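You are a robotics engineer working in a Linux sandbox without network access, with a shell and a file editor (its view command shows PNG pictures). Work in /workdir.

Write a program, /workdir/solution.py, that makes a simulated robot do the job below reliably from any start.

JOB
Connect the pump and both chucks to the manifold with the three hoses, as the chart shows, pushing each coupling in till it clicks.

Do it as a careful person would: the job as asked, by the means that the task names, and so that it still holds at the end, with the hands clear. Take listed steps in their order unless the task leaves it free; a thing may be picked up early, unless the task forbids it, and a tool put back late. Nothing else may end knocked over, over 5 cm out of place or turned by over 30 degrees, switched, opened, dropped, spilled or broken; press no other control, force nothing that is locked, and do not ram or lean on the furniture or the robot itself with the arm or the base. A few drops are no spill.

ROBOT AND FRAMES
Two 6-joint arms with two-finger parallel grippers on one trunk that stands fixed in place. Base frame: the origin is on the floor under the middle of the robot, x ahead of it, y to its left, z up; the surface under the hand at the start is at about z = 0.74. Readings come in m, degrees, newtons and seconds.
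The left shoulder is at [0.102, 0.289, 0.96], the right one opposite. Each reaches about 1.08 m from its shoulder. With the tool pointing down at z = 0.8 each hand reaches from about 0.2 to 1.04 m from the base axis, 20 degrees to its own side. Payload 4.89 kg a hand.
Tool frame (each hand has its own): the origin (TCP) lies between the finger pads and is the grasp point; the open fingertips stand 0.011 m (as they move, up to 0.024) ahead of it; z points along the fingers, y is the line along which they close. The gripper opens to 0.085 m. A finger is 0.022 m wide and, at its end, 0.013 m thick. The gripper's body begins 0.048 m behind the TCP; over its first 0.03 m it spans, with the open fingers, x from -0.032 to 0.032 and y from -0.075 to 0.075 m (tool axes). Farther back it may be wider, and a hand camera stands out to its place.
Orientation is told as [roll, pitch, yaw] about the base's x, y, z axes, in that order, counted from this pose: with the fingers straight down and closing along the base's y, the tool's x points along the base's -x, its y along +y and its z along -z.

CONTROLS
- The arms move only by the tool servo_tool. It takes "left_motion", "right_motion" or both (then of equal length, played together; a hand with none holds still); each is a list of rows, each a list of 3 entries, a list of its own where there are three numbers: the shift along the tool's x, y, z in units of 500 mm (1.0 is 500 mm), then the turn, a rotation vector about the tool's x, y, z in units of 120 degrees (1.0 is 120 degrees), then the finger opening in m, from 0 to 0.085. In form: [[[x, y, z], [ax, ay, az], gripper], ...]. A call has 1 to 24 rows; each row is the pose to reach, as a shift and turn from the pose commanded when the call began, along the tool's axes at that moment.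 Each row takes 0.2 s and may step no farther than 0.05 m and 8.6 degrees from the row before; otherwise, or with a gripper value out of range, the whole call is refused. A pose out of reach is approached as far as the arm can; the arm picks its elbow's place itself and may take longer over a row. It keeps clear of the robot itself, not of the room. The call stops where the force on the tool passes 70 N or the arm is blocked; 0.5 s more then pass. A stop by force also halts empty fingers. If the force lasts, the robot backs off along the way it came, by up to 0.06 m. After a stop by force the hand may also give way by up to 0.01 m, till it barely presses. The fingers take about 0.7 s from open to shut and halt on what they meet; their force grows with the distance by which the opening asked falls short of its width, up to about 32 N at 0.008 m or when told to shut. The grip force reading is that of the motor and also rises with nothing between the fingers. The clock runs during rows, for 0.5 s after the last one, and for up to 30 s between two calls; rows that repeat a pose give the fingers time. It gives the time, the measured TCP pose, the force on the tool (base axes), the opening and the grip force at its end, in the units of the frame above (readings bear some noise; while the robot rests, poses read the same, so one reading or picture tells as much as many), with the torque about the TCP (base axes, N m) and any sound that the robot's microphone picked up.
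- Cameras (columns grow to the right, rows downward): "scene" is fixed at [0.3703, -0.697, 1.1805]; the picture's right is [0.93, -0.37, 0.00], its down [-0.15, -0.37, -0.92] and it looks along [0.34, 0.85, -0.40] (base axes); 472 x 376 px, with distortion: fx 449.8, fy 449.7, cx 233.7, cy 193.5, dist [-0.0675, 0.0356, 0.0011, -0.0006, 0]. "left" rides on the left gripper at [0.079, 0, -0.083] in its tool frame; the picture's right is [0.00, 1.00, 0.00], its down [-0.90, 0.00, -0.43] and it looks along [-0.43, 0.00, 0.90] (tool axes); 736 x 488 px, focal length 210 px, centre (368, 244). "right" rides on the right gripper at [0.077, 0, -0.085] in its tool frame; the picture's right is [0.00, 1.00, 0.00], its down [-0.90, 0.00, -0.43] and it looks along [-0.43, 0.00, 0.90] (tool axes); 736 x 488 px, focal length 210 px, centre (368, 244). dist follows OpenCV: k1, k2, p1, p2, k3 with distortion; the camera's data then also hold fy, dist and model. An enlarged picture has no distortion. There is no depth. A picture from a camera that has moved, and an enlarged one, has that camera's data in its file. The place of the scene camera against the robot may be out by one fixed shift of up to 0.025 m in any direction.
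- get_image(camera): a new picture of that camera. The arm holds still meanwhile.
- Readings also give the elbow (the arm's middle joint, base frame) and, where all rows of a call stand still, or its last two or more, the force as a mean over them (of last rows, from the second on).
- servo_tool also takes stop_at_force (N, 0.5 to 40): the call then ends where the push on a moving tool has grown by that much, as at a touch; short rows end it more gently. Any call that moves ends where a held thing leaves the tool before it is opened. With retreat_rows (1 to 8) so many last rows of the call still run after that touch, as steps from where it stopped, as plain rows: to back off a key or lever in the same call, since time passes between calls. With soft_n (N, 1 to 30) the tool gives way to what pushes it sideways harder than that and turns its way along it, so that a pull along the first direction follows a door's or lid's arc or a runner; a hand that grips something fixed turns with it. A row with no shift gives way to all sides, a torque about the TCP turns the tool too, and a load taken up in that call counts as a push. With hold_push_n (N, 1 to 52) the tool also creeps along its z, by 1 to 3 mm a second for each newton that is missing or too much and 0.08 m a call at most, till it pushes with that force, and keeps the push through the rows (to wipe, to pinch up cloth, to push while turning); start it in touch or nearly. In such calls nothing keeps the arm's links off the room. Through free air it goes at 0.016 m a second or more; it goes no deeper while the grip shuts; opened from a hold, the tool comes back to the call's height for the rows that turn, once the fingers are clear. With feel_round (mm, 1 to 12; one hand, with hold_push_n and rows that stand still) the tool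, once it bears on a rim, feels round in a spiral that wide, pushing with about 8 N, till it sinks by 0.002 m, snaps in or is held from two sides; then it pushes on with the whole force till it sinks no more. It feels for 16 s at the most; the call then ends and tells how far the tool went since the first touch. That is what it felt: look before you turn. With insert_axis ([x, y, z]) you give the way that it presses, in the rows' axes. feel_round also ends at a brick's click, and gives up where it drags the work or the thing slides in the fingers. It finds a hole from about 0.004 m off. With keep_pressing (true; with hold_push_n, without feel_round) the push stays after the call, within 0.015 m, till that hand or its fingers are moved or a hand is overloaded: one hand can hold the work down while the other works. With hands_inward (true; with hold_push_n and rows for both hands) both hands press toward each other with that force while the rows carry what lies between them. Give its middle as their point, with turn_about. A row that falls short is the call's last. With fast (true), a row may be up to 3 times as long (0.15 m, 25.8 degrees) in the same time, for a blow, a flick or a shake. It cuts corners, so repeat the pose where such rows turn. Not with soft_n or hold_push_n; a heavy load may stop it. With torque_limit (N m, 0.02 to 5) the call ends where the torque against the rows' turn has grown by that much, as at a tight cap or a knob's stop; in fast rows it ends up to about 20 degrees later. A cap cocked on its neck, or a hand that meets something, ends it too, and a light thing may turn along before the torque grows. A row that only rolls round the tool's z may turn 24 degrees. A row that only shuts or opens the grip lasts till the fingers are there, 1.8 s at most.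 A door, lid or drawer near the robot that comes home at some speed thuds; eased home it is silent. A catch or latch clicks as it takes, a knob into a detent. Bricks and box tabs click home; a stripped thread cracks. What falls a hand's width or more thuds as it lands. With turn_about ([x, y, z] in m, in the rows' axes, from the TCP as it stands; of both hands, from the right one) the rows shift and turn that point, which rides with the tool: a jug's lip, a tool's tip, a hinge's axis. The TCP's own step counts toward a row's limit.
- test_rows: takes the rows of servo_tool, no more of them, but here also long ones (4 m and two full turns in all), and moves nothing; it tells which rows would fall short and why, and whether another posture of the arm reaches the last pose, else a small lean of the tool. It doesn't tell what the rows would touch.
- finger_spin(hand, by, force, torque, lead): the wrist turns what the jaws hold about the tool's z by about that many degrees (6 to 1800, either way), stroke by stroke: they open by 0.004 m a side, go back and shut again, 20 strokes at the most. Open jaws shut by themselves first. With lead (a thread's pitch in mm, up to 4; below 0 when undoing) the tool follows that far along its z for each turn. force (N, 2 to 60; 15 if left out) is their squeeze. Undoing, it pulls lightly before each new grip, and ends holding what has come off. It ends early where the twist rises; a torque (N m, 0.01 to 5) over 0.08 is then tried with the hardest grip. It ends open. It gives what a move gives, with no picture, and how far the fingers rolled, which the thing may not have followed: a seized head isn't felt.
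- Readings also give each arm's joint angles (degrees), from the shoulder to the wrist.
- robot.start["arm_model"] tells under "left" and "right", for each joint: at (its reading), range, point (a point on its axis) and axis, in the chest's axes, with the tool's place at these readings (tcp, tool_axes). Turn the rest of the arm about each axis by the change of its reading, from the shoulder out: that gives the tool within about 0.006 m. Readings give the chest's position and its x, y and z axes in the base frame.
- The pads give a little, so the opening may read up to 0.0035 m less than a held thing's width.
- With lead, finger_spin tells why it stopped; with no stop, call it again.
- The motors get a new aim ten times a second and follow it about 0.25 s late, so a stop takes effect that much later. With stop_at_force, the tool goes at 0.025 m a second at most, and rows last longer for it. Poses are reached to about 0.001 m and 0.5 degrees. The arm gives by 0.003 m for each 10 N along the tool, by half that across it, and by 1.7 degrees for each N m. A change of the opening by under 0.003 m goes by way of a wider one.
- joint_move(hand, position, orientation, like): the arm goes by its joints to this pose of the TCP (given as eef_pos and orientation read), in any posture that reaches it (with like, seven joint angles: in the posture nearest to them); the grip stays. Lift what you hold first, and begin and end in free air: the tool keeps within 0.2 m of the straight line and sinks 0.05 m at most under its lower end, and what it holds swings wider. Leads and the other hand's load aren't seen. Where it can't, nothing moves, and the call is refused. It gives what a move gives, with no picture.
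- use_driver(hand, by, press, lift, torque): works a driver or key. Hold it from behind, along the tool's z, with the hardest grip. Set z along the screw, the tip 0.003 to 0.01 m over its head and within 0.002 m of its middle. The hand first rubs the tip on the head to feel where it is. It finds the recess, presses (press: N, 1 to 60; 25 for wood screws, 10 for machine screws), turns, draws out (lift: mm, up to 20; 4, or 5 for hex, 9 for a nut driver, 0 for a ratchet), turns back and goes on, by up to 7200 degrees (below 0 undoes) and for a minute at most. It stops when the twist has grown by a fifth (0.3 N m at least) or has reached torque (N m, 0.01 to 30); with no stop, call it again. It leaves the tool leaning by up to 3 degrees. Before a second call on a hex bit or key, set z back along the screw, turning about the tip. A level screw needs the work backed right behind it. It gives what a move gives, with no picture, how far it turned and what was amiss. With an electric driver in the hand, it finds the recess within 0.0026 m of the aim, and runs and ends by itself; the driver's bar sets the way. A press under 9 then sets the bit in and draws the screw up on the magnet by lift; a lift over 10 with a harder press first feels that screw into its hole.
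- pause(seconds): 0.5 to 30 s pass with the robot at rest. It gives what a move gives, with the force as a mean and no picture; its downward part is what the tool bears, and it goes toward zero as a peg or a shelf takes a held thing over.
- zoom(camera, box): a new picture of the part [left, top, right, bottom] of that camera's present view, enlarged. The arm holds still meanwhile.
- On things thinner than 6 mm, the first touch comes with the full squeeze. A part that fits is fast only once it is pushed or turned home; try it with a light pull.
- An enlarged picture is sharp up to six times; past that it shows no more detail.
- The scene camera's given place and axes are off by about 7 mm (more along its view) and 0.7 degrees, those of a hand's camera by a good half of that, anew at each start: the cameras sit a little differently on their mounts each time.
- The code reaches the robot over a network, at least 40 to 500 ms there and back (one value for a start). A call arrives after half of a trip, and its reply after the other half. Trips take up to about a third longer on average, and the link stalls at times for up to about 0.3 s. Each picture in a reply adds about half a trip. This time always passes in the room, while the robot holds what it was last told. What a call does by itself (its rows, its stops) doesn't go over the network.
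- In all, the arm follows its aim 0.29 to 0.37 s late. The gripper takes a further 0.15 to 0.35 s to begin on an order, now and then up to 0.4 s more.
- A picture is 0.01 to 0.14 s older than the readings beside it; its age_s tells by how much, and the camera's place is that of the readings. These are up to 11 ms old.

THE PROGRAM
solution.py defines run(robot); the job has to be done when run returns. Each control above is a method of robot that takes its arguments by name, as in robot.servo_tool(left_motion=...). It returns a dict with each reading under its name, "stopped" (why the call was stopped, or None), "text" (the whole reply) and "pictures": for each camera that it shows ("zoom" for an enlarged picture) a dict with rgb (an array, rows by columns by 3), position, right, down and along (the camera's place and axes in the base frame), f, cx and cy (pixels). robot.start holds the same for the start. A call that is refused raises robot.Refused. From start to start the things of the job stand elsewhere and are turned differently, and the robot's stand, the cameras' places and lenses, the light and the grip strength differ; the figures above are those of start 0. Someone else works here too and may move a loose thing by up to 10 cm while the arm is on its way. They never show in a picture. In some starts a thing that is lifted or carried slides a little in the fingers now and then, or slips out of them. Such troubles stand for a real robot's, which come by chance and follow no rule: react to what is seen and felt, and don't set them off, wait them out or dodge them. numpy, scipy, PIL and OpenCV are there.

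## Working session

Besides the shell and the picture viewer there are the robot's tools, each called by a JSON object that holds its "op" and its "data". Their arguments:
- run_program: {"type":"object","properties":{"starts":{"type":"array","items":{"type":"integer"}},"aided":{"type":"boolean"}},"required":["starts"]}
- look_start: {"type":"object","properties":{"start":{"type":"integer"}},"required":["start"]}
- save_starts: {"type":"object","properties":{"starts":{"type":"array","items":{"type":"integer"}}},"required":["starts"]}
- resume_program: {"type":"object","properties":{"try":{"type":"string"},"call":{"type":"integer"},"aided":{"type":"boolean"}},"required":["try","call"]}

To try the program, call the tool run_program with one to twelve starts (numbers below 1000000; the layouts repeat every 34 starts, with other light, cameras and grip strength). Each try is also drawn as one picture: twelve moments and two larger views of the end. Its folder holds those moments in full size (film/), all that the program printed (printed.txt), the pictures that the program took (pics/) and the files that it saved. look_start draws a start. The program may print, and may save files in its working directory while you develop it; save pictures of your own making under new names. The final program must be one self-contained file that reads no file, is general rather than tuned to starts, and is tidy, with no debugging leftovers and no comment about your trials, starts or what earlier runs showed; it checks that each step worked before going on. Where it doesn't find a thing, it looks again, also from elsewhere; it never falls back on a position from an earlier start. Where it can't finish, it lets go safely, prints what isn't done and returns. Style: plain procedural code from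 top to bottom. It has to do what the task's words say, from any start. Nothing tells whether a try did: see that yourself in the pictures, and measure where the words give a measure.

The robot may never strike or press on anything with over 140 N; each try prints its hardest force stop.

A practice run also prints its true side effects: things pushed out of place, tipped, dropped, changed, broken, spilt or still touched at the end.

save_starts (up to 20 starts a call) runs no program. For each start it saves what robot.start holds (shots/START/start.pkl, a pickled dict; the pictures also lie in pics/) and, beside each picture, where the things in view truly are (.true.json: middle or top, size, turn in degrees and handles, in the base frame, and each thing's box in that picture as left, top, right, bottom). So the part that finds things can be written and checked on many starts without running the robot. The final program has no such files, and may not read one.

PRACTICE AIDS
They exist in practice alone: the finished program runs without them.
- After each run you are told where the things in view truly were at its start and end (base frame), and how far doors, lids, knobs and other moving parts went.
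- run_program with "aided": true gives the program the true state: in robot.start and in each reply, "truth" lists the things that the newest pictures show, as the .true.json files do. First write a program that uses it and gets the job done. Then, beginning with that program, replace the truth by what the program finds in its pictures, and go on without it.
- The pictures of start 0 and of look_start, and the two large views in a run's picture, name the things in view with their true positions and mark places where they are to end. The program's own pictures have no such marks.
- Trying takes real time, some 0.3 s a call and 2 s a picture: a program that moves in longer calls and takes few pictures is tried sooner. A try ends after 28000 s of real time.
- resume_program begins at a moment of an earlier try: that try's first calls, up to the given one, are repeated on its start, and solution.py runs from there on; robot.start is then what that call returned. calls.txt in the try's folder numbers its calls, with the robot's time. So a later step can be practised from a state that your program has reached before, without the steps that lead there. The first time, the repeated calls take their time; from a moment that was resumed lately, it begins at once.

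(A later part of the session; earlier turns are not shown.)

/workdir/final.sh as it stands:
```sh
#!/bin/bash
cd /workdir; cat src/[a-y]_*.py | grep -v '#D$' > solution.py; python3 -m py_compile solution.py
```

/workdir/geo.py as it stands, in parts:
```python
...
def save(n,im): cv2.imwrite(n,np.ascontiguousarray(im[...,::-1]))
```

{"op": "run_program", "data": {"starts": [54,55,57,59,60,61,62,63,64,65,66,67], "aided": false}}

```text
start 54: the program ran to its end; ended at 281 s after 171 calls; force stops 0; side effects: none; picture: runs/023_start54/film.png
truly, at the start (base frame, m): black hose middle [0.641, 0.343, 0.744]; black coupling middle [0.776, 0.415, 0.748], turned -96.0 degrees; black coupling middle [0.758, 0.246, 0.748], turned -96.0 degrees; blue hose middle [0.625, 0.056, 0.744]; blue coupling middle [0.732, 0.165, 0.748], turned -78.0 degrees; blue coupling middle [0.766, -0.001, 0.748], turned -78.0 degrees; red hose middle [0.644, -0.199, 0.744]; red coupling middle [0.699, -0.057, 0.748], turned -55.0 degrees; red coupling middle [0.797, -0.196, 0.748], turned -55.0 degrees
truly, at the end (base frame, m): black hose middle [0.721, 0.313, 0.756]; black coupling middle [0.848, 0.384, 0.772], turned -90.0 degrees; black coupling middle [0.848, 0.239, 0.772], turned -90.0 degrees; blue hose middle [0.724, 0.09, 0.755]; blue coupling middle [0.848, 0.184, 0.772], turned -90.0 degrees; blue coupling middle [0.848, -0.006, 0.772], turned -90.0 degrees; red hose middle [0.736, -0.01, 0.76]; red coupling middle [0.848, 0.129, 0.772], turned -90.0 degrees; red coupling middle [0.848, -0.15, 0.772], turned -90.0 degrees
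All three hoses are connected.

start 55: the program ran to its end; ended at 288 s after 184 calls; force stops 0; side effects: none; picture: runs/023_start55/film.png
truly, at the start (base frame, m): black hose middle [0.679, 0.283, 0.744]; black coupling middle [0.803, 0.372, 0.748], turned -88.0 degrees; black coupling middle [0.809, 0.203, 0.748], turned -88.0 degrees; blue hose middle [0.614, 0.105, 0.744]; blue coupling middle [0.758, 0.157, 0.748], turned -104.0 degrees; blue coupling middle [0.716, -0.008, 0.748], turned -104.0 degrees; red hose middle [0.601, -0.214, 0.744]; red coupling middle [0.727, -0.128, 0.748], turned -90.0 degrees; red coupling middle [0.728, -0.298, 0.748], turned -90.0 degrees
truly, at the end (base frame, m): black hose middle [0.721, 0.242, 0.756]; black coupling middle [0.848, 0.314, 0.772], turned -90.0 degrees; black coupling middle [0.848, 0.169, 0.772], turned -90.0 degrees; blue hose middle [0.724, 0.017, 0.755]; blue coupling middle [0.848, 0.114, 0.772], turned -90.0 degrees; blue coupling middle [0.848, -0.076, 0.772], turned -90.0 degrees; red hose middle [0.736, -0.081, 0.76]; red coupling middle [0.848, 0.059, 0.772], turned -90.0 degrees; red coupling middle [0.848, -0.221, 0.772], turned -90.0 degrees
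All three hoses are connected.

start 57: the program ran to its end; ended at 346 s after 183 calls; force stops 0; side effects: none; picture: runs/023_start57/film.png
truly, at the start (base frame, m): black hose middle [0.706, 0.373, 0.744]; black coupling middle [0.839, 0.449, 0.748], turned -94.0 degrees; black coupling middle [0.826, 0.279, 0.748], turned -94.0 degrees; blue hose middle [0.651, 0.124, 0.744]; blue coupling middle [0.721, 0.259, 0.748], turned -61.0 degrees; blue coupling middle [0.803, 0.11, 0.748], turned -61.0 degrees; red hose middle [0.554, -0.226, 0.743]; red coupling middle [0.692, -0.161, 0.748], turned -99.0 degrees; red coupling middle [0.666, -0.329, 0.748], turned -99.0 degrees
truly, at the end (base frame, m): black hose middle [0.721, 0.239, 0.756]; black coupling middle [0.847, 0.314, 0.772], turned -90.0 degrees; black coupling middle [0.848, 0.169, 0.772], turned -90.0 degrees; blue hose middle [0.724, 0.018, 0.755]; blue coupling middle [0.848, 0.114, 0.772], turned -90.0 degrees; blue coupling middle [0.848, -0.076, 0.772], turned -90.0 degrees; red hose middle [0.736, -0.081, 0.76]; red coupling middle [0.848, 0.059, 0.772], turned -90.0 degrees; red coupling middle [0.848, -0.221, 0.772], turned -91.0 degrees
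All three hoses are connected.

start 59: the program ran to its end; ended at 338 s after 214 calls; force stops 0; side effects: none; picture: runs/023_start59/film.png
truly, at the start (base frame, m): black hose middle [0.535, 0.352, 0.744]; black coupling middle [0.676, 0.411, 0.748], turned -101.0 degrees; black coupling middle [0.643, 0.244, 0.748], turned -101.0 degrees; blue hose middle [0.589, 0.173, 0.744]; blue coupling middle [0.749, 0.178, 0.748], turned -126.0 degrees; blue coupling middle [0.649, 0.04, 0.748], turned -126.0 degrees; red hose middle [0.57, -0.174, 0.744]; red coupling middle [0.722, -0.153, 0.748], turned -116.0 degrees; red coupling middle [0.647, -0.306, 0.748], turned -116.0 degrees
truly, at the end (base frame, m): black hose middle [0.686, 0.278, 0.756]; black coupling middle [0.813, 0.349, 0.772], turned -90.0 degrees; black coupling middle [0.813, 0.204, 0.772], turned -90.0 degrees; blue hose middle [0.689, 0.043, 0.755]; blue coupling middle [0.813, 0.149, 0.772], turned -90.0 degrees; blue coupling middle [0.813, -0.041, 0.772], turned -90.0 degrees; red hose middle [0.7, -0.046, 0.76]; red coupling middle [0.813, 0.094, 0.772], turned -90.0 degrees; red coupling middle [0.813, -0.186, 0.772], turned -90.0 degrees
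All three hoses are connected.

start 60: the program ran to its end; ended at 389 s after 203 calls; force stops 0; side effects: none; picture: runs/023_start60/film.png
truly, at the start (base frame, m): black hose middle [0.552, 0.316, 0.746]; black coupling middle [0.674, 0.407, 0.748], turned -87.0 degrees; black coupling middle [0.684, 0.238, 0.749], turned -87.0 degrees; blue hose middle [0.621, 0.236, 0.744]; blue coupling middle [0.77, 0.267, 0.748], turned -112.0 degrees; blue coupling middle [0.707, 0.109, 0.748], turned -112.0 degrees; red hose middle [0.603, -0.279, 0.744]; red coupling middle [0.647, -0.133, 0.748], turned -51.0 degrees; red coupling middle [0.755, -0.264, 0.748], turned -51.0 degrees
truly, at the end (base frame, m): black hose middle [0.686, 0.277, 0.756]; black coupling middle [0.813, 0.349, 0.772], turned -90.0 degrees; black coupling middle [0.813, 0.204, 0.772], turned -90.0 degrees; blue hose middle [0.688, 0.052, 0.755]; blue coupling middle [0.812, 0.149, 0.772], turned -89.0 degrees; blue coupling middle [0.812, -0.041, 0.772], turned -90.0 degrees; red hose middle [0.7, -0.045, 0.759]; red coupling middle [0.812, 0.094, 0.772], turned -90.0 degrees; red coupling middle [0.813, -0.186, 0.772], turned -90.0 degrees
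All three hoses are connected.

start 61: the program ran to its end; ended at 319 s after 193 calls; force stops 0; side effects: none; picture: runs/023_start61/film.png
truly, at the start (base frame, m): black hose middle [0.629, 0.342, 0.746]; black coupling middle [0.776, 0.379, 0.748], turned -110.0 degrees; black coupling middle [0.721, 0.217, 0.749], turned -111.0 degrees; blue hose middle [0.691, 0.252, 0.744]; blue coupling middle [0.831, 0.313, 0.748], turned -100.0 degrees; blue coupling middle [0.8, 0.146, 0.748], turned -100.0 degrees; red hose middle [0.592, -0.142, 0.743]; red coupling middle [0.743, -0.12, 0.748], turned -116.0 degrees; red coupling middle [0.669, -0.274, 0.748], turned -116.0 degrees
truly, at the end (base frame, m): black hose middle [0.756, 0.278, 0.755]; black coupling middle [0.883, 0.349, 0.772], turned -90.0 degrees; black coupling middle [0.883, 0.204, 0.772], turned -90.0 degrees; blue hose middle [0.759, 0.058, 0.755]; blue coupling middle [0.883, 0.149, 0.772], turned -91.0 degrees; blue coupling middle [0.883, -0.041, 0.772], turned -91.0 degrees; red hose middle [0.771, -0.045, 0.759]; red coupling middle [0.883, 0.094, 0.772], turned -90.0 degrees; red coupling middle [0.883, -0.186, 0.772], turned -90.0 degrees
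All three hoses are connected.

start 62: the program ran to its end; ended at 269 s after 171 calls; force stops 0; side effects: none; picture: runs/023_start62/film.png
truly, at the start (base frame, m): black hose middle [0.649, 0.312, 0.744]; black coupling middle [0.8, 0.334, 0.748], turned -116.0 degrees; black coupling middle [0.727, 0.181, 0.748], turned -116.0 degrees; blue hose middle [0.645, -0.043, 0.744]; blue coupling middle [0.692, 0.102, 0.748], turned -52.0 degrees; blue coupling middle [0.797, -0.032, 0.748], turned -52.0 degrees; red hose middle [0.642, -0.219, 0.744]; red coupling middle [0.788, -0.175, 0.748], turned -107.0 degrees; red coupling middle [0.739, -0.338, 0.748], turned -107.0 degrees
truly, at the end (base frame, m): black hose middle [0.721, 0.242, 0.756]; black coupling middle [0.848, 0.314, 0.772], turned -90.0 degrees; black coupling middle [0.848, 0.169, 0.772], turned -90.0 degrees; blue hose middle [0.724, 0.019, 0.755]; blue coupling middle [0.848, 0.114, 0.772], turned -90.0 degrees; blue coupling middle [0.848, -0.076, 0.772], turned -90.0 degrees; red hose middle [0.736, -0.081, 0.76]; red coupling middle [0.848, 0.059, 0.772], turned -89.0 degrees; red coupling middle [0.848, -0.221, 0.772], turned -90.0 degrees
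All three hoses are connected.

start 63: the program ran to its end; ended at 303 s after 172 calls; force stops 0; side effects: none; picture: runs/023_start63/film.png
truly, at the start (base frame, m): black hose middle [0.539, 0.186, 0.745]; black coupling middle [0.67, 0.26, 0.748], turned -94.0 degrees; black coupling middle [0.662, 0.091, 0.749], turned -96.0 degrees; blue hose middle [0.614, 0.051, 0.744]; blue coupling middle [0.717, 0.164, 0.748], turned -76.0 degrees; blue coupling middle [0.757, -0.001, 0.748], turned -76.0 degrees; red hose middle [0.635, -0.365, 0.744]; red coupling middle [0.766, -0.286, 0.748], turned -93.0 degrees; red coupling middle [0.758, -0.455, 0.748], turned -92.0 degrees
truly, at the end (base frame, m): black hose middle [0.694, 0.103, 0.761]; black coupling middle [0.813, 0.208, 0.772], turned -90.0 degrees; black coupling middle [0.813, 0.062, 0.772], turned -89.0 degrees; blue hose middle [0.691, -0.073, 0.755]; blue coupling middle [0.813, 0.008, 0.772], turned -90.0 degrees; blue coupling middle [0.813, -0.182, 0.772], turned -90.0 degrees; red hose middle [0.701, -0.187, 0.759]; red coupling middle [0.813, -0.047, 0.772], turned -90.0 degrees; red coupling middle [0.813, -0.327, 0.772], turned -90.0 degrees
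All three hoses are connected.

start 64: the program ran to its end; ended at 322 s after 187 calls; force stops 0; side effects: none; picture: runs/023_start64/film.png
truly, at the start (base frame, m): black hose middle [0.612, 0.239, 0.744]; black coupling middle [0.698, 0.365, 0.748], turned -68.0 degrees; black coupling middle [0.762, 0.207, 0.748], turned -68.0 degrees; blue hose middle [0.605, 0.03, 0.744]; blue coupling middle [0.692, 0.155, 0.748], turned -69.0 degrees; blue coupling middle [0.754, -0.003, 0.748], turned -69.0 degrees; red hose middle [0.605, -0.207, 0.744]; red coupling middle [0.748, -0.155, 0.748], turned -104.0 degrees; red coupling middle [0.708, -0.32, 0.748], turned -104.0 degrees
truly, at the end (base frame, m): black hose middle [0.721, 0.242, 0.756]; black coupling middle [0.848, 0.314, 0.772], turned -90.0 degrees; black coupling middle [0.848, 0.169, 0.772], turned -90.0 degrees; blue hose middle [0.724, 0.016, 0.755]; blue coupling middle [0.848, 0.114, 0.772], turned -90.0 degrees; blue coupling middle [0.848, -0.076, 0.772], turned -90.0 degrees; red hose middle [0.736, -0.081, 0.759]; red coupling middle [0.848, 0.059, 0.772], turned -90.0 degrees; red coupling middle [0.848, -0.221, 0.772], turned -90.0 degrees
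All three hoses are connected.

start 65: the program ran to its end; ended at 281 s after 192 calls; force stops 0; side effects: none; picture: runs/023_start65/film.png
truly, at the start (base frame, m): black hose middle [0.689, 0.388, 0.744]; black coupling middle [0.839, 0.415, 0.748], turned -114.0 degrees; black coupling middle [0.771, 0.259, 0.748], turned -114.0 degrees; blue hose middle [0.603, 0.061, 0.744]; blue coupling middle [0.72, 0.159, 0.748], turned -84.0 degrees; blue coupling middle [0.739, -0.01, 0.748], turned -84.0 degrees; red hose middle [0.565, -0.282, 0.743]; red coupling middle [0.644, -0.151, 0.748], turned -65.0 degrees; red coupling middle [0.716, -0.305, 0.748], turned -65.0 degrees
truly, at the end (base frame, m): black hose middle [0.721, 0.24, 0.757]; black coupling middle [0.848, 0.314, 0.772], turned -90.0 degrees; black coupling middle [0.848, 0.169, 0.772], turned -90.0 degrees; blue hose middle [0.724, 0.019, 0.755]; blue coupling middle [0.848, 0.114, 0.772], turned -90.0 degrees; blue coupling middle [0.848, -0.076, 0.772], turned -90.0 degrees; red hose middle [0.735, -0.081, 0.76]; red coupling middle [0.848, 0.059, 0.772], turned -90.0 degrees; red coupling middle [0.848, -0.221, 0.772], turned -91.0 degrees
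All three hoses are connected.

start 66: the program ran to its end; ended at 299 s after 179 calls; force stops 0; side effects: none; picture: runs/023_start66/film.png
truly, at the start (base frame, m): black hose middle [0.574, 0.372, 0.744]; black coupling middle [0.726, 0.388, 0.748], turned -118.0 degrees; black coupling middle [0.646, 0.238, 0.748], turned -118.0 degrees; blue hose middle [0.622, 0.099, 0.744]; blue coupling middle [0.76, 0.166, 0.748], turned -98.0 degrees; blue coupling middle [0.736, -0.003, 0.748], turned -98.0 degrees; red hose middle [0.533, -0.154, 0.744]; red coupling middle [0.665, -0.078, 0.748], turned -94.0 degrees; red coupling middle [0.653, -0.247, 0.748], turned -94.0 degrees
truly, at the end (base frame, m): black hose middle [0.686, 0.278, 0.756]; black coupling middle [0.813, 0.349, 0.772], turned -90.0 degrees; black coupling middle [0.813, 0.204, 0.772], turned -90.0 degrees; blue hose middle [0.689, 0.055, 0.755]; blue coupling middle [0.813, 0.149, 0.772], turned -90.0 degrees; blue coupling middle [0.813, -0.041, 0.772], turned -90.0 degrees; red hose middle [0.7, -0.045, 0.759]; red coupling middle [0.813, 0.094, 0.772], turned -90.0 degrees; red coupling middle [0.813, -0.186, 0.772], turned -90.0 degrees
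All three hoses are connected.

start 67: the program ran to its end; ended at 292 s after 192 calls; force stops 0; side effects: none; picture: runs/023_start67/film.png
truly, at the start (base frame, m): black hose middle [0.601, 0.221, 0.744]; black coupling middle [0.666, 0.357, 0.748], turned -59.0 degrees; black coupling middle [0.755, 0.212, 0.748], turned -60.0 degrees; blue hose middle [0.582, 0.053, 0.744]; blue coupling middle [0.723, 0.119, 0.748], turned -96.0 degrees; blue coupling middle [0.694, -0.049, 0.748], turned -99.0 degrees; red hose middle [0.577, -0.277, 0.744]; red coupling middle [0.72, -0.224, 0.748], turned -103.0 degrees; red coupling middle [0.681, -0.389, 0.748], turned -103.0 degrees
truly, at the end (base frame, m): black hose middle [0.686, 0.205, 0.756]; black coupling middle [0.812, 0.278, 0.772], turned -90.0 degrees; black coupling middle [0.813, 0.133, 0.772], turned -90.0 degrees; blue hose middle [0.689, -0.016, 0.755]; blue coupling middle [0.813, 0.078, 0.772], turned -90.0 degrees; blue coupling middle [0.813, -0.112, 0.772], turned -90.0 degrees; red hose middle [0.7, -0.116, 0.76]; red coupling middle [0.813, 0.023, 0.772], turned -90.0 degrees; red coupling middle [0.813, -0.257, 0.772], turned -90.0 degrees
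All three hoses are connected.
```

```bash
cd /workdir && python3 odd2.py 023 | cut -c1-220 | head -70; ./final.sh; grep -cE 'say\(|keep\(|#D|truth|pickle|open\(' solution.py
```

```text
== runs/023_start54 6 goes 1 surveys END t=280.4 call=171
== runs/023_start55 6 goes 1 surveys END t=288.2 call=184
== runs/023_start57 7 goes 1 surveys END t=346.1 call=183
   manifold PUMP left  t=124.8 hover down closed !!STOP carried [': the held thing left the tool']
== runs/023_start59 8 goes 1 surveys END t=337.6 call=214
   chuck A right  t=77.5 hover down closed carried held LAY carried []
   pump left  t=140.9 hover down closed !!STOP carried [': the held thing left the tool']
== runs/023_start60 8 goes 1 surveys END t=388.7 call=203
   manifold PUMP left  t=166.2 hover DRAW down hose drawn ["{'blue': 1.0}"]
   manifold B left  t=238.5 hover down closed !!STOP carried [': the held thing left the tool']
== runs/023_start61 7 goes 1 surveys END t=319.2 call=193
   manifold PUMP left  t=188.7 hover DRAW down hose drawn ["{'blue': 1.0}"]
== runs/023_start62 6 goes 1 surveys END t=269.2 call=171
== runs/023_start63 6 goes 1 surveys END t=302.5 call=172
== runs/023_start64 7 goes 1 surveys END t=321.6 call=187
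   manifold A left  t=224.5 hover DRAW down hose drawn ["{'black': 1.0}"]
== runs/023_start65 6 goes 1 surveys END t=281.1 call=192
== runs/023_start66 6 goes 1 surveys END t=298.6 call=179
== runs/023_start67 7 goes 1 surveys END t=292.0 call=192
   manifold B right  t=174.2 hover down closed !!STOP carried [': the held thing left the tool']
0
```

{"op": "run_program", "data": {"starts": [1021,1023,1025,1027,1028,1029,1030,1033,1034,1037,1039,1051], "aided": false}}

```text
start 1021: the program ran to its end; ended at 297 s after 192 calls; force stops 0; side effects: none; picture: runs/024_start1021/film.png
truly, at the start (base frame, m): black hose middle [0.581, 0.23, 0.744]; black coupling middle [0.652, 0.364, 0.748], turned -63.0 degrees; black coupling middle [0.734, 0.215, 0.748], turned -61.0 degrees; blue hose middle [0.565, 0.083, 0.746]; blue coupling middle [0.697, 0.162, 0.749], turned -92.0 degrees; blue coupling middle [0.686, -0.01, 0.748], turned -94.0 degrees; red hose middle [0.616, -0.183, 0.744]; red coupling middle [0.768, -0.169, 0.748], turned -119.0 degrees; red coupling middle [0.687, -0.318, 0.748], turned -119.0 degrees
truly, at the end (base frame, m): black hose middle [0.686, 0.277, 0.756]; black coupling middle [0.813, 0.349, 0.772], turned -90.0 degrees; black coupling middle [0.813, 0.204, 0.772], turned -90.0 degrees; blue hose middle [0.689, 0.052, 0.756]; blue coupling middle [0.813, 0.149, 0.772], turned -90.0 degrees; blue coupling middle [0.813, -0.041, 0.772], turned -90.0 degrees; red hose middle [0.7, -0.046, 0.76]; red coupling middle [0.812, 0.094, 0.772], turned -89.0 degrees; red coupling middle [0.813, -0.186, 0.772], turned -90.0 degrees
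All three hoses are connected.

start 1023: the program ran to its end; ended at 322 s after 197 calls; force stops 0; side effects: none; picture: runs/024_start1023/film.png
truly, at the start (base frame, m): black hose middle [0.696, 0.451, 0.744]; black coupling middle [0.847, 0.471, 0.748], turned -117.0 degrees; black coupling middle [0.771, 0.318, 0.748], turned -116.0 degrees; blue hose middle [0.603, 0.278, 0.744]; blue coupling middle [0.756, 0.272, 0.748], turned -126.0 degrees; blue coupling middle [0.655, 0.135, 0.748], turned -126.0 degrees; red hose middle [0.61, -0.038, 0.744]; red coupling middle [0.757, 0.004, 0.748], turned -108.0 degrees; red coupling middle [0.705, -0.157, 0.748], turned -108.0 degrees
truly, at the end (base frame, m): black hose middle [0.686, 0.278, 0.756]; black coupling middle [0.813, 0.349, 0.772], turned -90.0 degrees; black coupling middle [0.813, 0.204, 0.772], turned -90.0 degrees; blue hose middle [0.688, 0.053, 0.755]; blue coupling middle [0.813, 0.149, 0.772], turned -90.0 degrees; blue coupling middle [0.812, -0.041, 0.772], turned -90.0 degrees; red hose middle [0.701, -0.046, 0.755]; red coupling middle [0.813, 0.094, 0.772], turned -89.0 degrees; red coupling middle [0.813, -0.186, 0.772], turned -90.0 degrees
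All three hoses are connected.

start 1025: the program ran to its end; ended at 295 s after 174 calls; force stops 0; side effects: none; picture: runs/024_start1025/film.png
truly, at the start (base frame, m): black hose middle [0.597, 0.247, 0.744]; black coupling middle [0.698, 0.362, 0.748], turned -75.0 degrees; black coupling middle [0.742, 0.198, 0.748], turned -75.0 degrees; blue hose middle [0.654, 0.078, 0.744]; blue coupling middle [0.786, 0.154, 0.748], turned -94.0 degrees; blue coupling middle [0.775, -0.016, 0.748], turned -94.0 degrees; red hose middle [0.666, -0.22, 0.744]; red coupling middle [0.799, -0.145, 0.748], turned -94.0 degrees; red coupling middle [0.785, -0.314, 0.748], turned -94.0 degrees
truly, at the end (base frame, m): black hose middle [0.721, 0.241, 0.756]; black coupling middle [0.848, 0.314, 0.772], turned -90.0 degrees; black coupling middle [0.848, 0.169, 0.772], turned -89.0 degrees; blue hose middle [0.724, 0.019, 0.755]; blue coupling middle [0.848, 0.114, 0.772], turned -90.0 degrees; blue coupling middle [0.848, -0.076, 0.772], turned -90.0 degrees; red hose middle [0.735, -0.081, 0.76]; red coupling middle [0.848, 0.058, 0.772], turned -89.0 degrees; red coupling middle [0.848, -0.221, 0.772], turned -90.0 degrees
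All three hoses are connected.

start 1027: the program ran to its end; ended at 381 s after 238 calls; force stops 0; side effects: none; picture: runs/024_start1027/film.png
truly, at the start (base frame, m): black hose middle [0.708, 0.38, 0.744]; black coupling middle [0.826, 0.477, 0.748], turned -84.0 degrees; black coupling middle [0.842, 0.307, 0.748], turned -84.0 degrees; blue hose middle [0.694, 0.074, 0.744]; blue coupling middle [0.813, 0.169, 0.748], turned -85.0 degrees; blue coupling middle [0.827, 0.0, 0.748], turned -85.0 degrees; red hose middle [0.618, -0.113, 0.744]; red coupling middle [0.77, -0.129, 0.748], turned -130.0 degrees; red coupling middle [0.661, -0.259, 0.748], turned -130.0 degrees
truly, at the end (base frame, m): black hose middle [0.756, 0.276, 0.756]; black coupling middle [0.883, 0.349, 0.772], turned -91.0 degrees; black coupling middle [0.883, 0.204, 0.772], turned -90.0 degrees; blue hose middle [0.759, 0.055, 0.755]; blue coupling middle [0.883, 0.149, 0.772], turned -90.0 degrees; blue coupling middle [0.883, -0.041, 0.772], turned -90.0 degrees; red hose middle [0.771, -0.046, 0.76]; red coupling middle [0.883, 0.094, 0.772], turned -89.0 degrees; red coupling middle [0.883, -0.186, 0.772], turned -91.0 degrees
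All three hoses are connected.

start 1028: the program ran to its end; ended at 314 s after 209 calls; force stops 0; side effects: none; picture: runs/024_start1028/film.png
truly, at the start (base frame, m): black hose middle [0.574, 0.293, 0.745]; black coupling middle [0.718, 0.344, 0.748], turned -104.0 degrees; black coupling middle [0.675, 0.178, 0.749], turned -105.0 degrees; blue hose middle [0.665, 0.18, 0.744]; blue coupling middle [0.793, 0.263, 0.748], turned -91.0 degrees; blue coupling middle [0.791, 0.093, 0.748], turned -91.0 degrees; red hose middle [0.638, -0.179, 0.744]; red coupling middle [0.789, -0.16, 0.748], turned -117.0 degrees; red coupling middle [0.713, -0.312, 0.748], turned -117.0 degrees
truly, at the end (base frame, m): black hose middle [0.721, 0.242, 0.755]; black coupling middle [0.848, 0.314, 0.772], turned -90.0 degrees; black coupling middle [0.848, 0.169, 0.772], turned -90.0 degrees; blue hose middle [0.724, 0.029, 0.755]; blue coupling middle [0.848, 0.114, 0.772], turned -92.0 degrees; blue coupling middle [0.848, -0.076, 0.772], turned -92.0 degrees; red hose middle [0.736, -0.082, 0.759]; red coupling middle [0.848, 0.059, 0.772], turned -90.0 degrees; red coupling middle [0.848, -0.221, 0.772], turned -90.0 degrees
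All three hoses are connected.

start 1029: the program ran to its end; ended at 362 s after 206 calls; force stops 0; side effects: none; picture: runs/024_start1029/film.png
truly, at the start (base frame, m): black hose middle [0.658, 0.274, 0.745]; black coupling middle [0.81, 0.265, 0.748], turned -127.0 degrees; black coupling middle [0.707, 0.129, 0.749], turned -128.0 degrees; blue hose middle [0.652, 0.102, 0.744]; blue coupling middle [0.804, 0.116, 0.748], turned -118.0 degrees; blue coupling middle [0.724, -0.033, 0.748], turned -118.0 degrees; red hose middle [0.721, -0.35, 0.744]; red coupling middle [0.785, -0.211, 0.748], turned -59.0 degrees; red coupling middle [0.874, -0.356, 0.748], turned -59.0 degrees
truly, at the end (base frame, m): black hose middle [0.756, 0.207, 0.756]; black coupling middle [0.883, 0.278, 0.772], turned -90.0 degrees; black coupling middle [0.883, 0.133, 0.772], turned -90.0 degrees; blue hose middle [0.759, -0.016, 0.755]; blue coupling middle [0.883, 0.078, 0.772], turned -90.0 degrees; blue coupling middle [0.883, -0.112, 0.772], turned -90.0 degrees; red hose middle [0.771, -0.116, 0.759]; red coupling middle [0.883, 0.023, 0.772], turned -90.0 degrees; red coupling middle [0.883, -0.257, 0.772], turned -90.0 degrees
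All three hoses are connected.

start 1030: the program ran to its end; ended at 310 s after 201 calls; force stops 0; side effects: none; picture: runs/024_start1030/film.png
truly, at the start (base frame, m): black hose middle [0.584, 0.151, 0.746]; black coupling middle [0.663, 0.289, 0.748], turned -60.0 degrees; black coupling middle [0.728, 0.133, 0.749], turned -60.0 degrees; blue hose middle [0.642, 0.033, 0.744]; blue coupling middle [0.795, 0.027, 0.748], turned -124.0 degrees; blue coupling middle [0.695, -0.11, 0.748], turned -126.0 degrees; red hose middle [0.647, -0.238, 0.744]; red coupling middle [0.789, -0.18, 0.748], turned -102.0 degrees; red coupling middle [0.755, -0.347, 0.748], turned -102.0 degrees
truly, at the end (base frame, m): black hose middle [0.721, 0.171, 0.756]; black coupling middle [0.848, 0.243, 0.772], turned -90.0 degrees; black coupling middle [0.848, 0.098, 0.772], turned -90.0 degrees; blue hose middle [0.724, -0.051, 0.755]; blue coupling middle [0.848, 0.043, 0.772], turned -90.0 degrees; blue coupling middle [0.848, -0.147, 0.772], turned -90.0 degrees; red hose middle [0.736, -0.152, 0.759]; red coupling middle [0.848, -0.012, 0.772], turned -90.0 degrees; red coupling middle [0.848, -0.292, 0.772], turned -90.0 degrees
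All three hoses are connected.

start 1033: the program ran to its end; ended at 309 s after 198 calls; force stops 0; side effects: none; picture: runs/024_start1033/film.png
truly, at the start (base frame, m): black hose middle [0.719, 0.324, 0.744]; black coupling middle [0.871, 0.341, 0.748], turned -117.0 degrees; black coupling middle [0.793, 0.19, 0.748], turned -117.0 degrees; blue hose middle [0.629, -0.076, 0.744]; blue coupling middle [0.747, 0.022, 0.748], turned -84.0 degrees; blue coupling middle [0.764, -0.147, 0.748], turned -84.0 degrees; red hose middle [0.498, -0.282, 0.741]; red coupling middle [0.641, -0.229, 0.748], turned -104.0 degrees; red coupling middle [0.6, -0.394, 0.748], turned -104.0 degrees
truly, at the end (base frame, m): black hose middle [0.686, 0.134, 0.755]; black coupling middle [0.812, 0.208, 0.772], turned -90.0 degrees; black coupling middle [0.813, 0.063, 0.772], turned -90.0 degrees; blue hose middle [0.688, -0.087, 0.755]; blue coupling middle [0.813, 0.008, 0.772], turned -90.0 degrees; blue coupling middle [0.813, -0.182, 0.772], turned -90.0 degrees; red hose middle [0.7, -0.187, 0.76]; red coupling middle [0.813, -0.048, 0.772], turned -89.0 degrees; red coupling middle [0.813, -0.327, 0.772], turned -91.0 degrees
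All three hoses are connected.

start 1034: the program ran to its end; ended at 292 s after 182 calls; force stops 0; side effects: none; picture: runs/024_start1034/film.png
truly, at the start (base frame, m): black hose middle [0.587, 0.125, 0.744]; black coupling middle [0.676, 0.249, 0.748], turned -70.0 degrees; black coupling middle [0.736, 0.089, 0.748], turned -70.0 degrees; blue hose middle [0.597, -0.141, 0.744]; blue coupling middle [0.665, -0.028, 0.748], turned -56.0 degrees; blue coupling middle [0.76, -0.169, 0.748], turned -56.0 degrees; red hose middle [0.516, -0.257, 0.742]; red coupling middle [0.667, -0.243, 0.748], turned -119.0 degrees; red coupling middle [0.586, -0.392, 0.748], turned -118.0 degrees
truly, at the end (base frame, m): black hose middle [0.686, 0.136, 0.756]; black coupling middle [0.813, 0.208, 0.772], turned -90.0 degrees; black coupling middle [0.813, 0.063, 0.772], turned -90.0 degrees; blue hose middle [0.695, -0.061, 0.756]; blue coupling middle [0.813, 0.008, 0.772], turned -90.0 degrees; blue coupling middle [0.812, -0.182, 0.772], turned -90.0 degrees; red hose middle [0.7, -0.187, 0.758]; red coupling middle [0.813, -0.048, 0.772], turned -89.0 degrees; red coupling middle [0.813, -0.327, 0.772], turned -91.0 degrees
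All three hoses are connected.

start 1037: the program ran to its end; ended at 267 s after 178 calls; force stops 0; side effects: none; picture: runs/024_start1037/film.png
truly, at the start (base frame, m): black hose middle [0.707, 0.332, 0.744]; black coupling middle [0.859, 0.326, 0.748], turned -126.0 degrees; black coupling middle [0.759, 0.189, 0.748], turned -126.0 degrees; blue hose middle [0.619, -0.046, 0.744]; blue coupling middle [0.762, 0.008, 0.748], turned -103.0 degrees; blue coupling middle [0.723, -0.157, 0.748], turned -103.0 degrees; red hose middle [0.553, -0.371, 0.744]; red coupling middle [0.625, -0.236, 0.748], turned -62.0 degrees; red coupling middle [0.705, -0.385, 0.748], turned -62.0 degrees
truly, at the end (base frame, m): black hose middle [0.686, 0.134, 0.755]; black coupling middle [0.813, 0.208, 0.772], turned -90.0 degrees; black coupling middle [0.813, 0.063, 0.772], turned -90.0 degrees; blue hose middle [0.689, -0.087, 0.755]; blue coupling middle [0.813, 0.008, 0.772], turned -90.0 degrees; blue coupling middle [0.813, -0.182, 0.772], turned -90.0 degrees; red hose middle [0.7, -0.187, 0.759]; red coupling middle [0.813, -0.047, 0.772], turned -90.0 degrees; red coupling middle [0.813, -0.327, 0.772], turned -90.0 degrees
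All three hoses are connected.

start 1039: the program ran to its end; ended at 299 s after 176 calls; force stops 0; side effects: none; picture: runs/024_start1039/film.png
truly, at the start (base frame, m): black hose middle [0.611, 0.198, 0.744]; black coupling middle [0.693, 0.311, 0.748], turned -63.0 degrees; black coupling middle [0.771, 0.159, 0.748], turned -63.0 degrees; blue hose middle [0.566, 0.046, 0.744]; blue coupling middle [0.697, 0.124, 0.748], turned -93.0 degrees; blue coupling middle [0.688, -0.046, 0.748], turned -93.0 degrees; red hose middle [0.546, -0.239, 0.744]; red coupling middle [0.682, -0.17, 0.748], turned -97.0 degrees; red coupling middle [0.662, -0.339, 0.748], turned -97.0 degrees
truly, at the end (base frame, m): black hose middle [0.688, 0.229, 0.756]; black coupling middle [0.813, 0.278, 0.772], turned -90.0 degrees; black coupling middle [0.813, 0.133, 0.772], turned -90.0 degrees; blue hose middle [0.689, -0.018, 0.755]; blue coupling middle [0.813, 0.078, 0.772], turned -90.0 degrees; blue coupling middle [0.813, -0.112, 0.772], turned -90.0 degrees; red hose middle [0.7, -0.116, 0.76]; red coupling middle [0.813, 0.023, 0.772], turned -90.0 degrees; red coupling middle [0.812, -0.256, 0.772], turned -91.0 degrees
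All three hoses are connected.

start 1051: the program ran to its end; ended at 308 s after 176 calls; force stops 0; side effects: none; picture: runs/024_start1051/film.png
truly, at the start (base frame, m): black hose middle [0.689, 0.388, 0.744]; black coupling middle [0.839, 0.415, 0.748], turned -114.0 degrees; black coupling middle [0.771, 0.259, 0.748], turned -114.0 degrees; blue hose middle [0.603, 0.061, 0.744]; blue coupling middle [0.72, 0.159, 0.748], turned -84.0 degrees; blue coupling middle [0.739, -0.01, 0.748], turned -84.0 degrees; red hose middle [0.565, -0.282, 0.743]; red coupling middle [0.644, -0.151, 0.748], turned -65.0 degrees; red coupling middle [0.716, -0.305, 0.748], turned -65.0 degrees
truly, at the end (base frame, m): black hose middle [0.721, 0.24, 0.756]; black coupling middle [0.848, 0.314, 0.772], turned -90.0 degrees; black coupling middle [0.848, 0.169, 0.772], turned -90.0 degrees; blue hose middle [0.724, 0.019, 0.755]; blue coupling middle [0.848, 0.114, 0.772], turned -90.0 degrees; blue coupling middle [0.848, -0.076, 0.772], turned -90.0 degrees; red hose middle [0.736, -0.081, 0.76]; red coupling middle [0.848, 0.059, 0.772], turned -89.0 degrees; red coupling middle [0.848, -0.221, 0.772], turned -90.0 degrees
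All three hoses are connected.
```

```bash
cd /workdir && cat > fin6.py <<'E'
import glob,numpy as np
from PIL import Image, ImageDraw
dirs=sorted(glob.glob('runs/024_start*'))
ports=[];rows=[]
for d in dirs:
    n=d.split('start')[1]
    calls=[l.split() for l in open(d+'/calls.txt')]
    kinds=[c[3] for c in calls]; t=[float(c[1]) for c in calls]
    zi=[i for i,k in enumerate(kinds) if k=='zoom']; pics=sorted(glob.glob(d+'/pics/*_zoom.png')); P=dict(zip(zi,pics))
    scans=[i for i in range(1,len(kinds)) if kinds[i]=='zoom' and kinds[i-1]=='zoom']
    print(n,len(scans)-1,'goes',' '.join('%dc/%dz'%(b-a-2,kinds[a+1:b-1].count('zoom')) for a,b in zip(scans,scans[1:])))
    for a,b in zip(scans,scans[1:]):
        seg=kinds[a+1:b-1]
        if seg.count('zoom')!=2 or len(seg)<17 or len(seg)>22:
            z=[i for i in range(a+1,b-1) if kinds[i]=='zoom']
            print('   t=%d'%t[a],' '.join('%s%.1f'%(kinds[i][0],t[i]-t[i-1]) for i in range(a+1,b-1)))
            rows.append(('%s t=%d'%(n,t[a]),[P[a-1],P[a],P[z[0]] if z else None,P[z[1]] if len(z)>1 else None,P[b-1],P[b]]))
    row=[]
    for p in pics[-6:]:
        im=Image.open(p).convert('RGB'); w,h=im.size
        row.append(im.crop((w//2-h*0.4,h*0.1,w//2+h*0.4,h*0.9)).resize((150,150)))
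    ports.append((n,row))
S=Image.new('RGB',(150*12+10,150*6))
for j,(n,row) in enumerate(ports):
    x0=(j//6)*(150*6+10)
    for i,im in enumerate(row): S.paste(im,(x0+150*i,150*(j%6)))
    ImageDraw.Draw(S).text((x0+3,150*(j%6)+3),n,fill=(255,0,255))
S.save('v/final_ports_2.png')
S=Image.new('RGB',(270*6,180*len(rows)))
for j,(n,row) in enumerate(rows):
    for i,p in enumerate(row):
        if p: S.paste(Image.open(p).convert('RGB').resize((270,180)),(270*i,180*j))
    ImageDraw.Draw(S).text((3,180*j+3),n,fill=(255,0,255))
S.save('v/final_extra2.png')
E
python3 fin6.py; cmp solution.py runs/024_start1051/solution.py && echo same
```

```text
1021 6 goes 20c/2z 22c/2z 22c/2z 22c/2z 20c/2z 21c/2z
1023 8 goes 17c/2z 18c/2z 17c/2z 20c/2z 14c/2z 8c/0z 17c/2z 17c/2z
   t=178 s3.6 s1.2 z0.2 s1.4 s2.6 s2.0 s2.4 s1.5 z0.1 s2.5 s3.0 s1.9 s1.2 s2.9
   t=205 s4.0 s1.2 s2.4 s2.0 s3.3 s2.0 s1.5 s2.8
1025 6 goes 17c/2z 18c/2z 18c/2z 17c/2z 19c/2z 20c/2z
1027 9 goes 19c/2z 17c/2z 18c/2z 33c/4z 10c/1z 17c/2z 20c/2z 15c/2z 18c/2z
   t=141 s4.3 s1.2 z0.0 s1.4 s2.6 s1.7 s2.4 s1.4 z0.1 s1.9 s1.0 s2.0 s1.0 s6.8 s2.4 s1.4 z0.0 s1.8 s1.0 s0.9 s2.8 s2.4 s1.4 z0.1 s1.8 s1.0 s3.1 s2.4 s1.4 s3.0 s1.7 s1.4 s3.1
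   t=202 s4.2 s1.2 z0.1 s1.5 s2.4 s1.8 s2.0 s1.9 s1.0 s3.0
   t=288 s3.8 s1.2 s1.1 z0.1 s1.4 s2.6 s2.0 s3.3 s1.4 z0.1 s2.4 s3.0 s1.8 s1.1 s2.4
1028 9 goes 19c/2z 18c/2z 18c/2z 17c/2z 17c/2z 12c/1z 12c/1z 8c/0z 17c/2z
   t=191 s3.6 s1.1 z0.0 s1.3 s1.4 s1.0 s2.5 s1.6 s3.7 s1.7 s1.2 s2.8
   t=213 s3.4 s1.1 z0.0 s1.2 s1.4 s1.0 s2.3 s1.8 s2.5 s1.6 s1.1 s2.6
   t=234 s3.6 s1.0 s2.3 s1.8 s4.3 s1.8 s1.3 s2.6
1029 7 goes 20c/2z 22c/2z 11c/1z 19c/2z 30c/4z 19c/2z 18c/2z
   t=131 s4.5 s1.4 z0.2 s1.7 s1.2 s2.5 s2.2 s1.8 s2.0 s1.2 s2.7
   t=189 s5.2 s2.3 z0.2 s1.7 s2.5 s2.0 s2.8 s1.5 z0.3 s2.0 s1.3 s1.1 s3.3 s2.7 s1.6 z0.3 s2.3 s1.2 s3.3 s2.7 s1.6 z0.2 s2.0 s1.2 s3.6 s1.8 s2.3 s2.1 s1.3 s2.9
1030 7 goes 19c/2z 20c/2z 14c/1z 21c/2z 22c/2z 19c/2z 20c/2z
   t=111 s4.9 s1.2 z0.1 s1.4 s1.9 s1.2 s0.9 s1.0 s2.6 s1.9 s2.7 s1.8 s1.4 s3.2
1033 7 goes 22c/2z 20c/2z 22c/2z 8c/0z 22c/2z 19c/2z 19c/2z
   t=151 s3.7 s1.2 s2.4 s2.1 s3.3 s2.0 s1.4 s2.2
1034 6 goes 18c/2z 21c/2z 21c/2z 19c/2z 20c/2z 19c/2z
1037 7 goes 17c/2z 18c/2z 17c/2z 8c/0z 17c/2z 17c/2z 18c/2z
   t=130 s3.4 s1.1 s2.5 s1.8 s3.2 s1.9 s1.2 s2.3
1039 6 goes 19c/2z 20c/2z 17c/2z 17c/2z 19c/2z 20c/2z
1051 6 goes 17c/2z 18c/2z 17c/2z 17c/2z 20c/2z 22c/2z
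same
```

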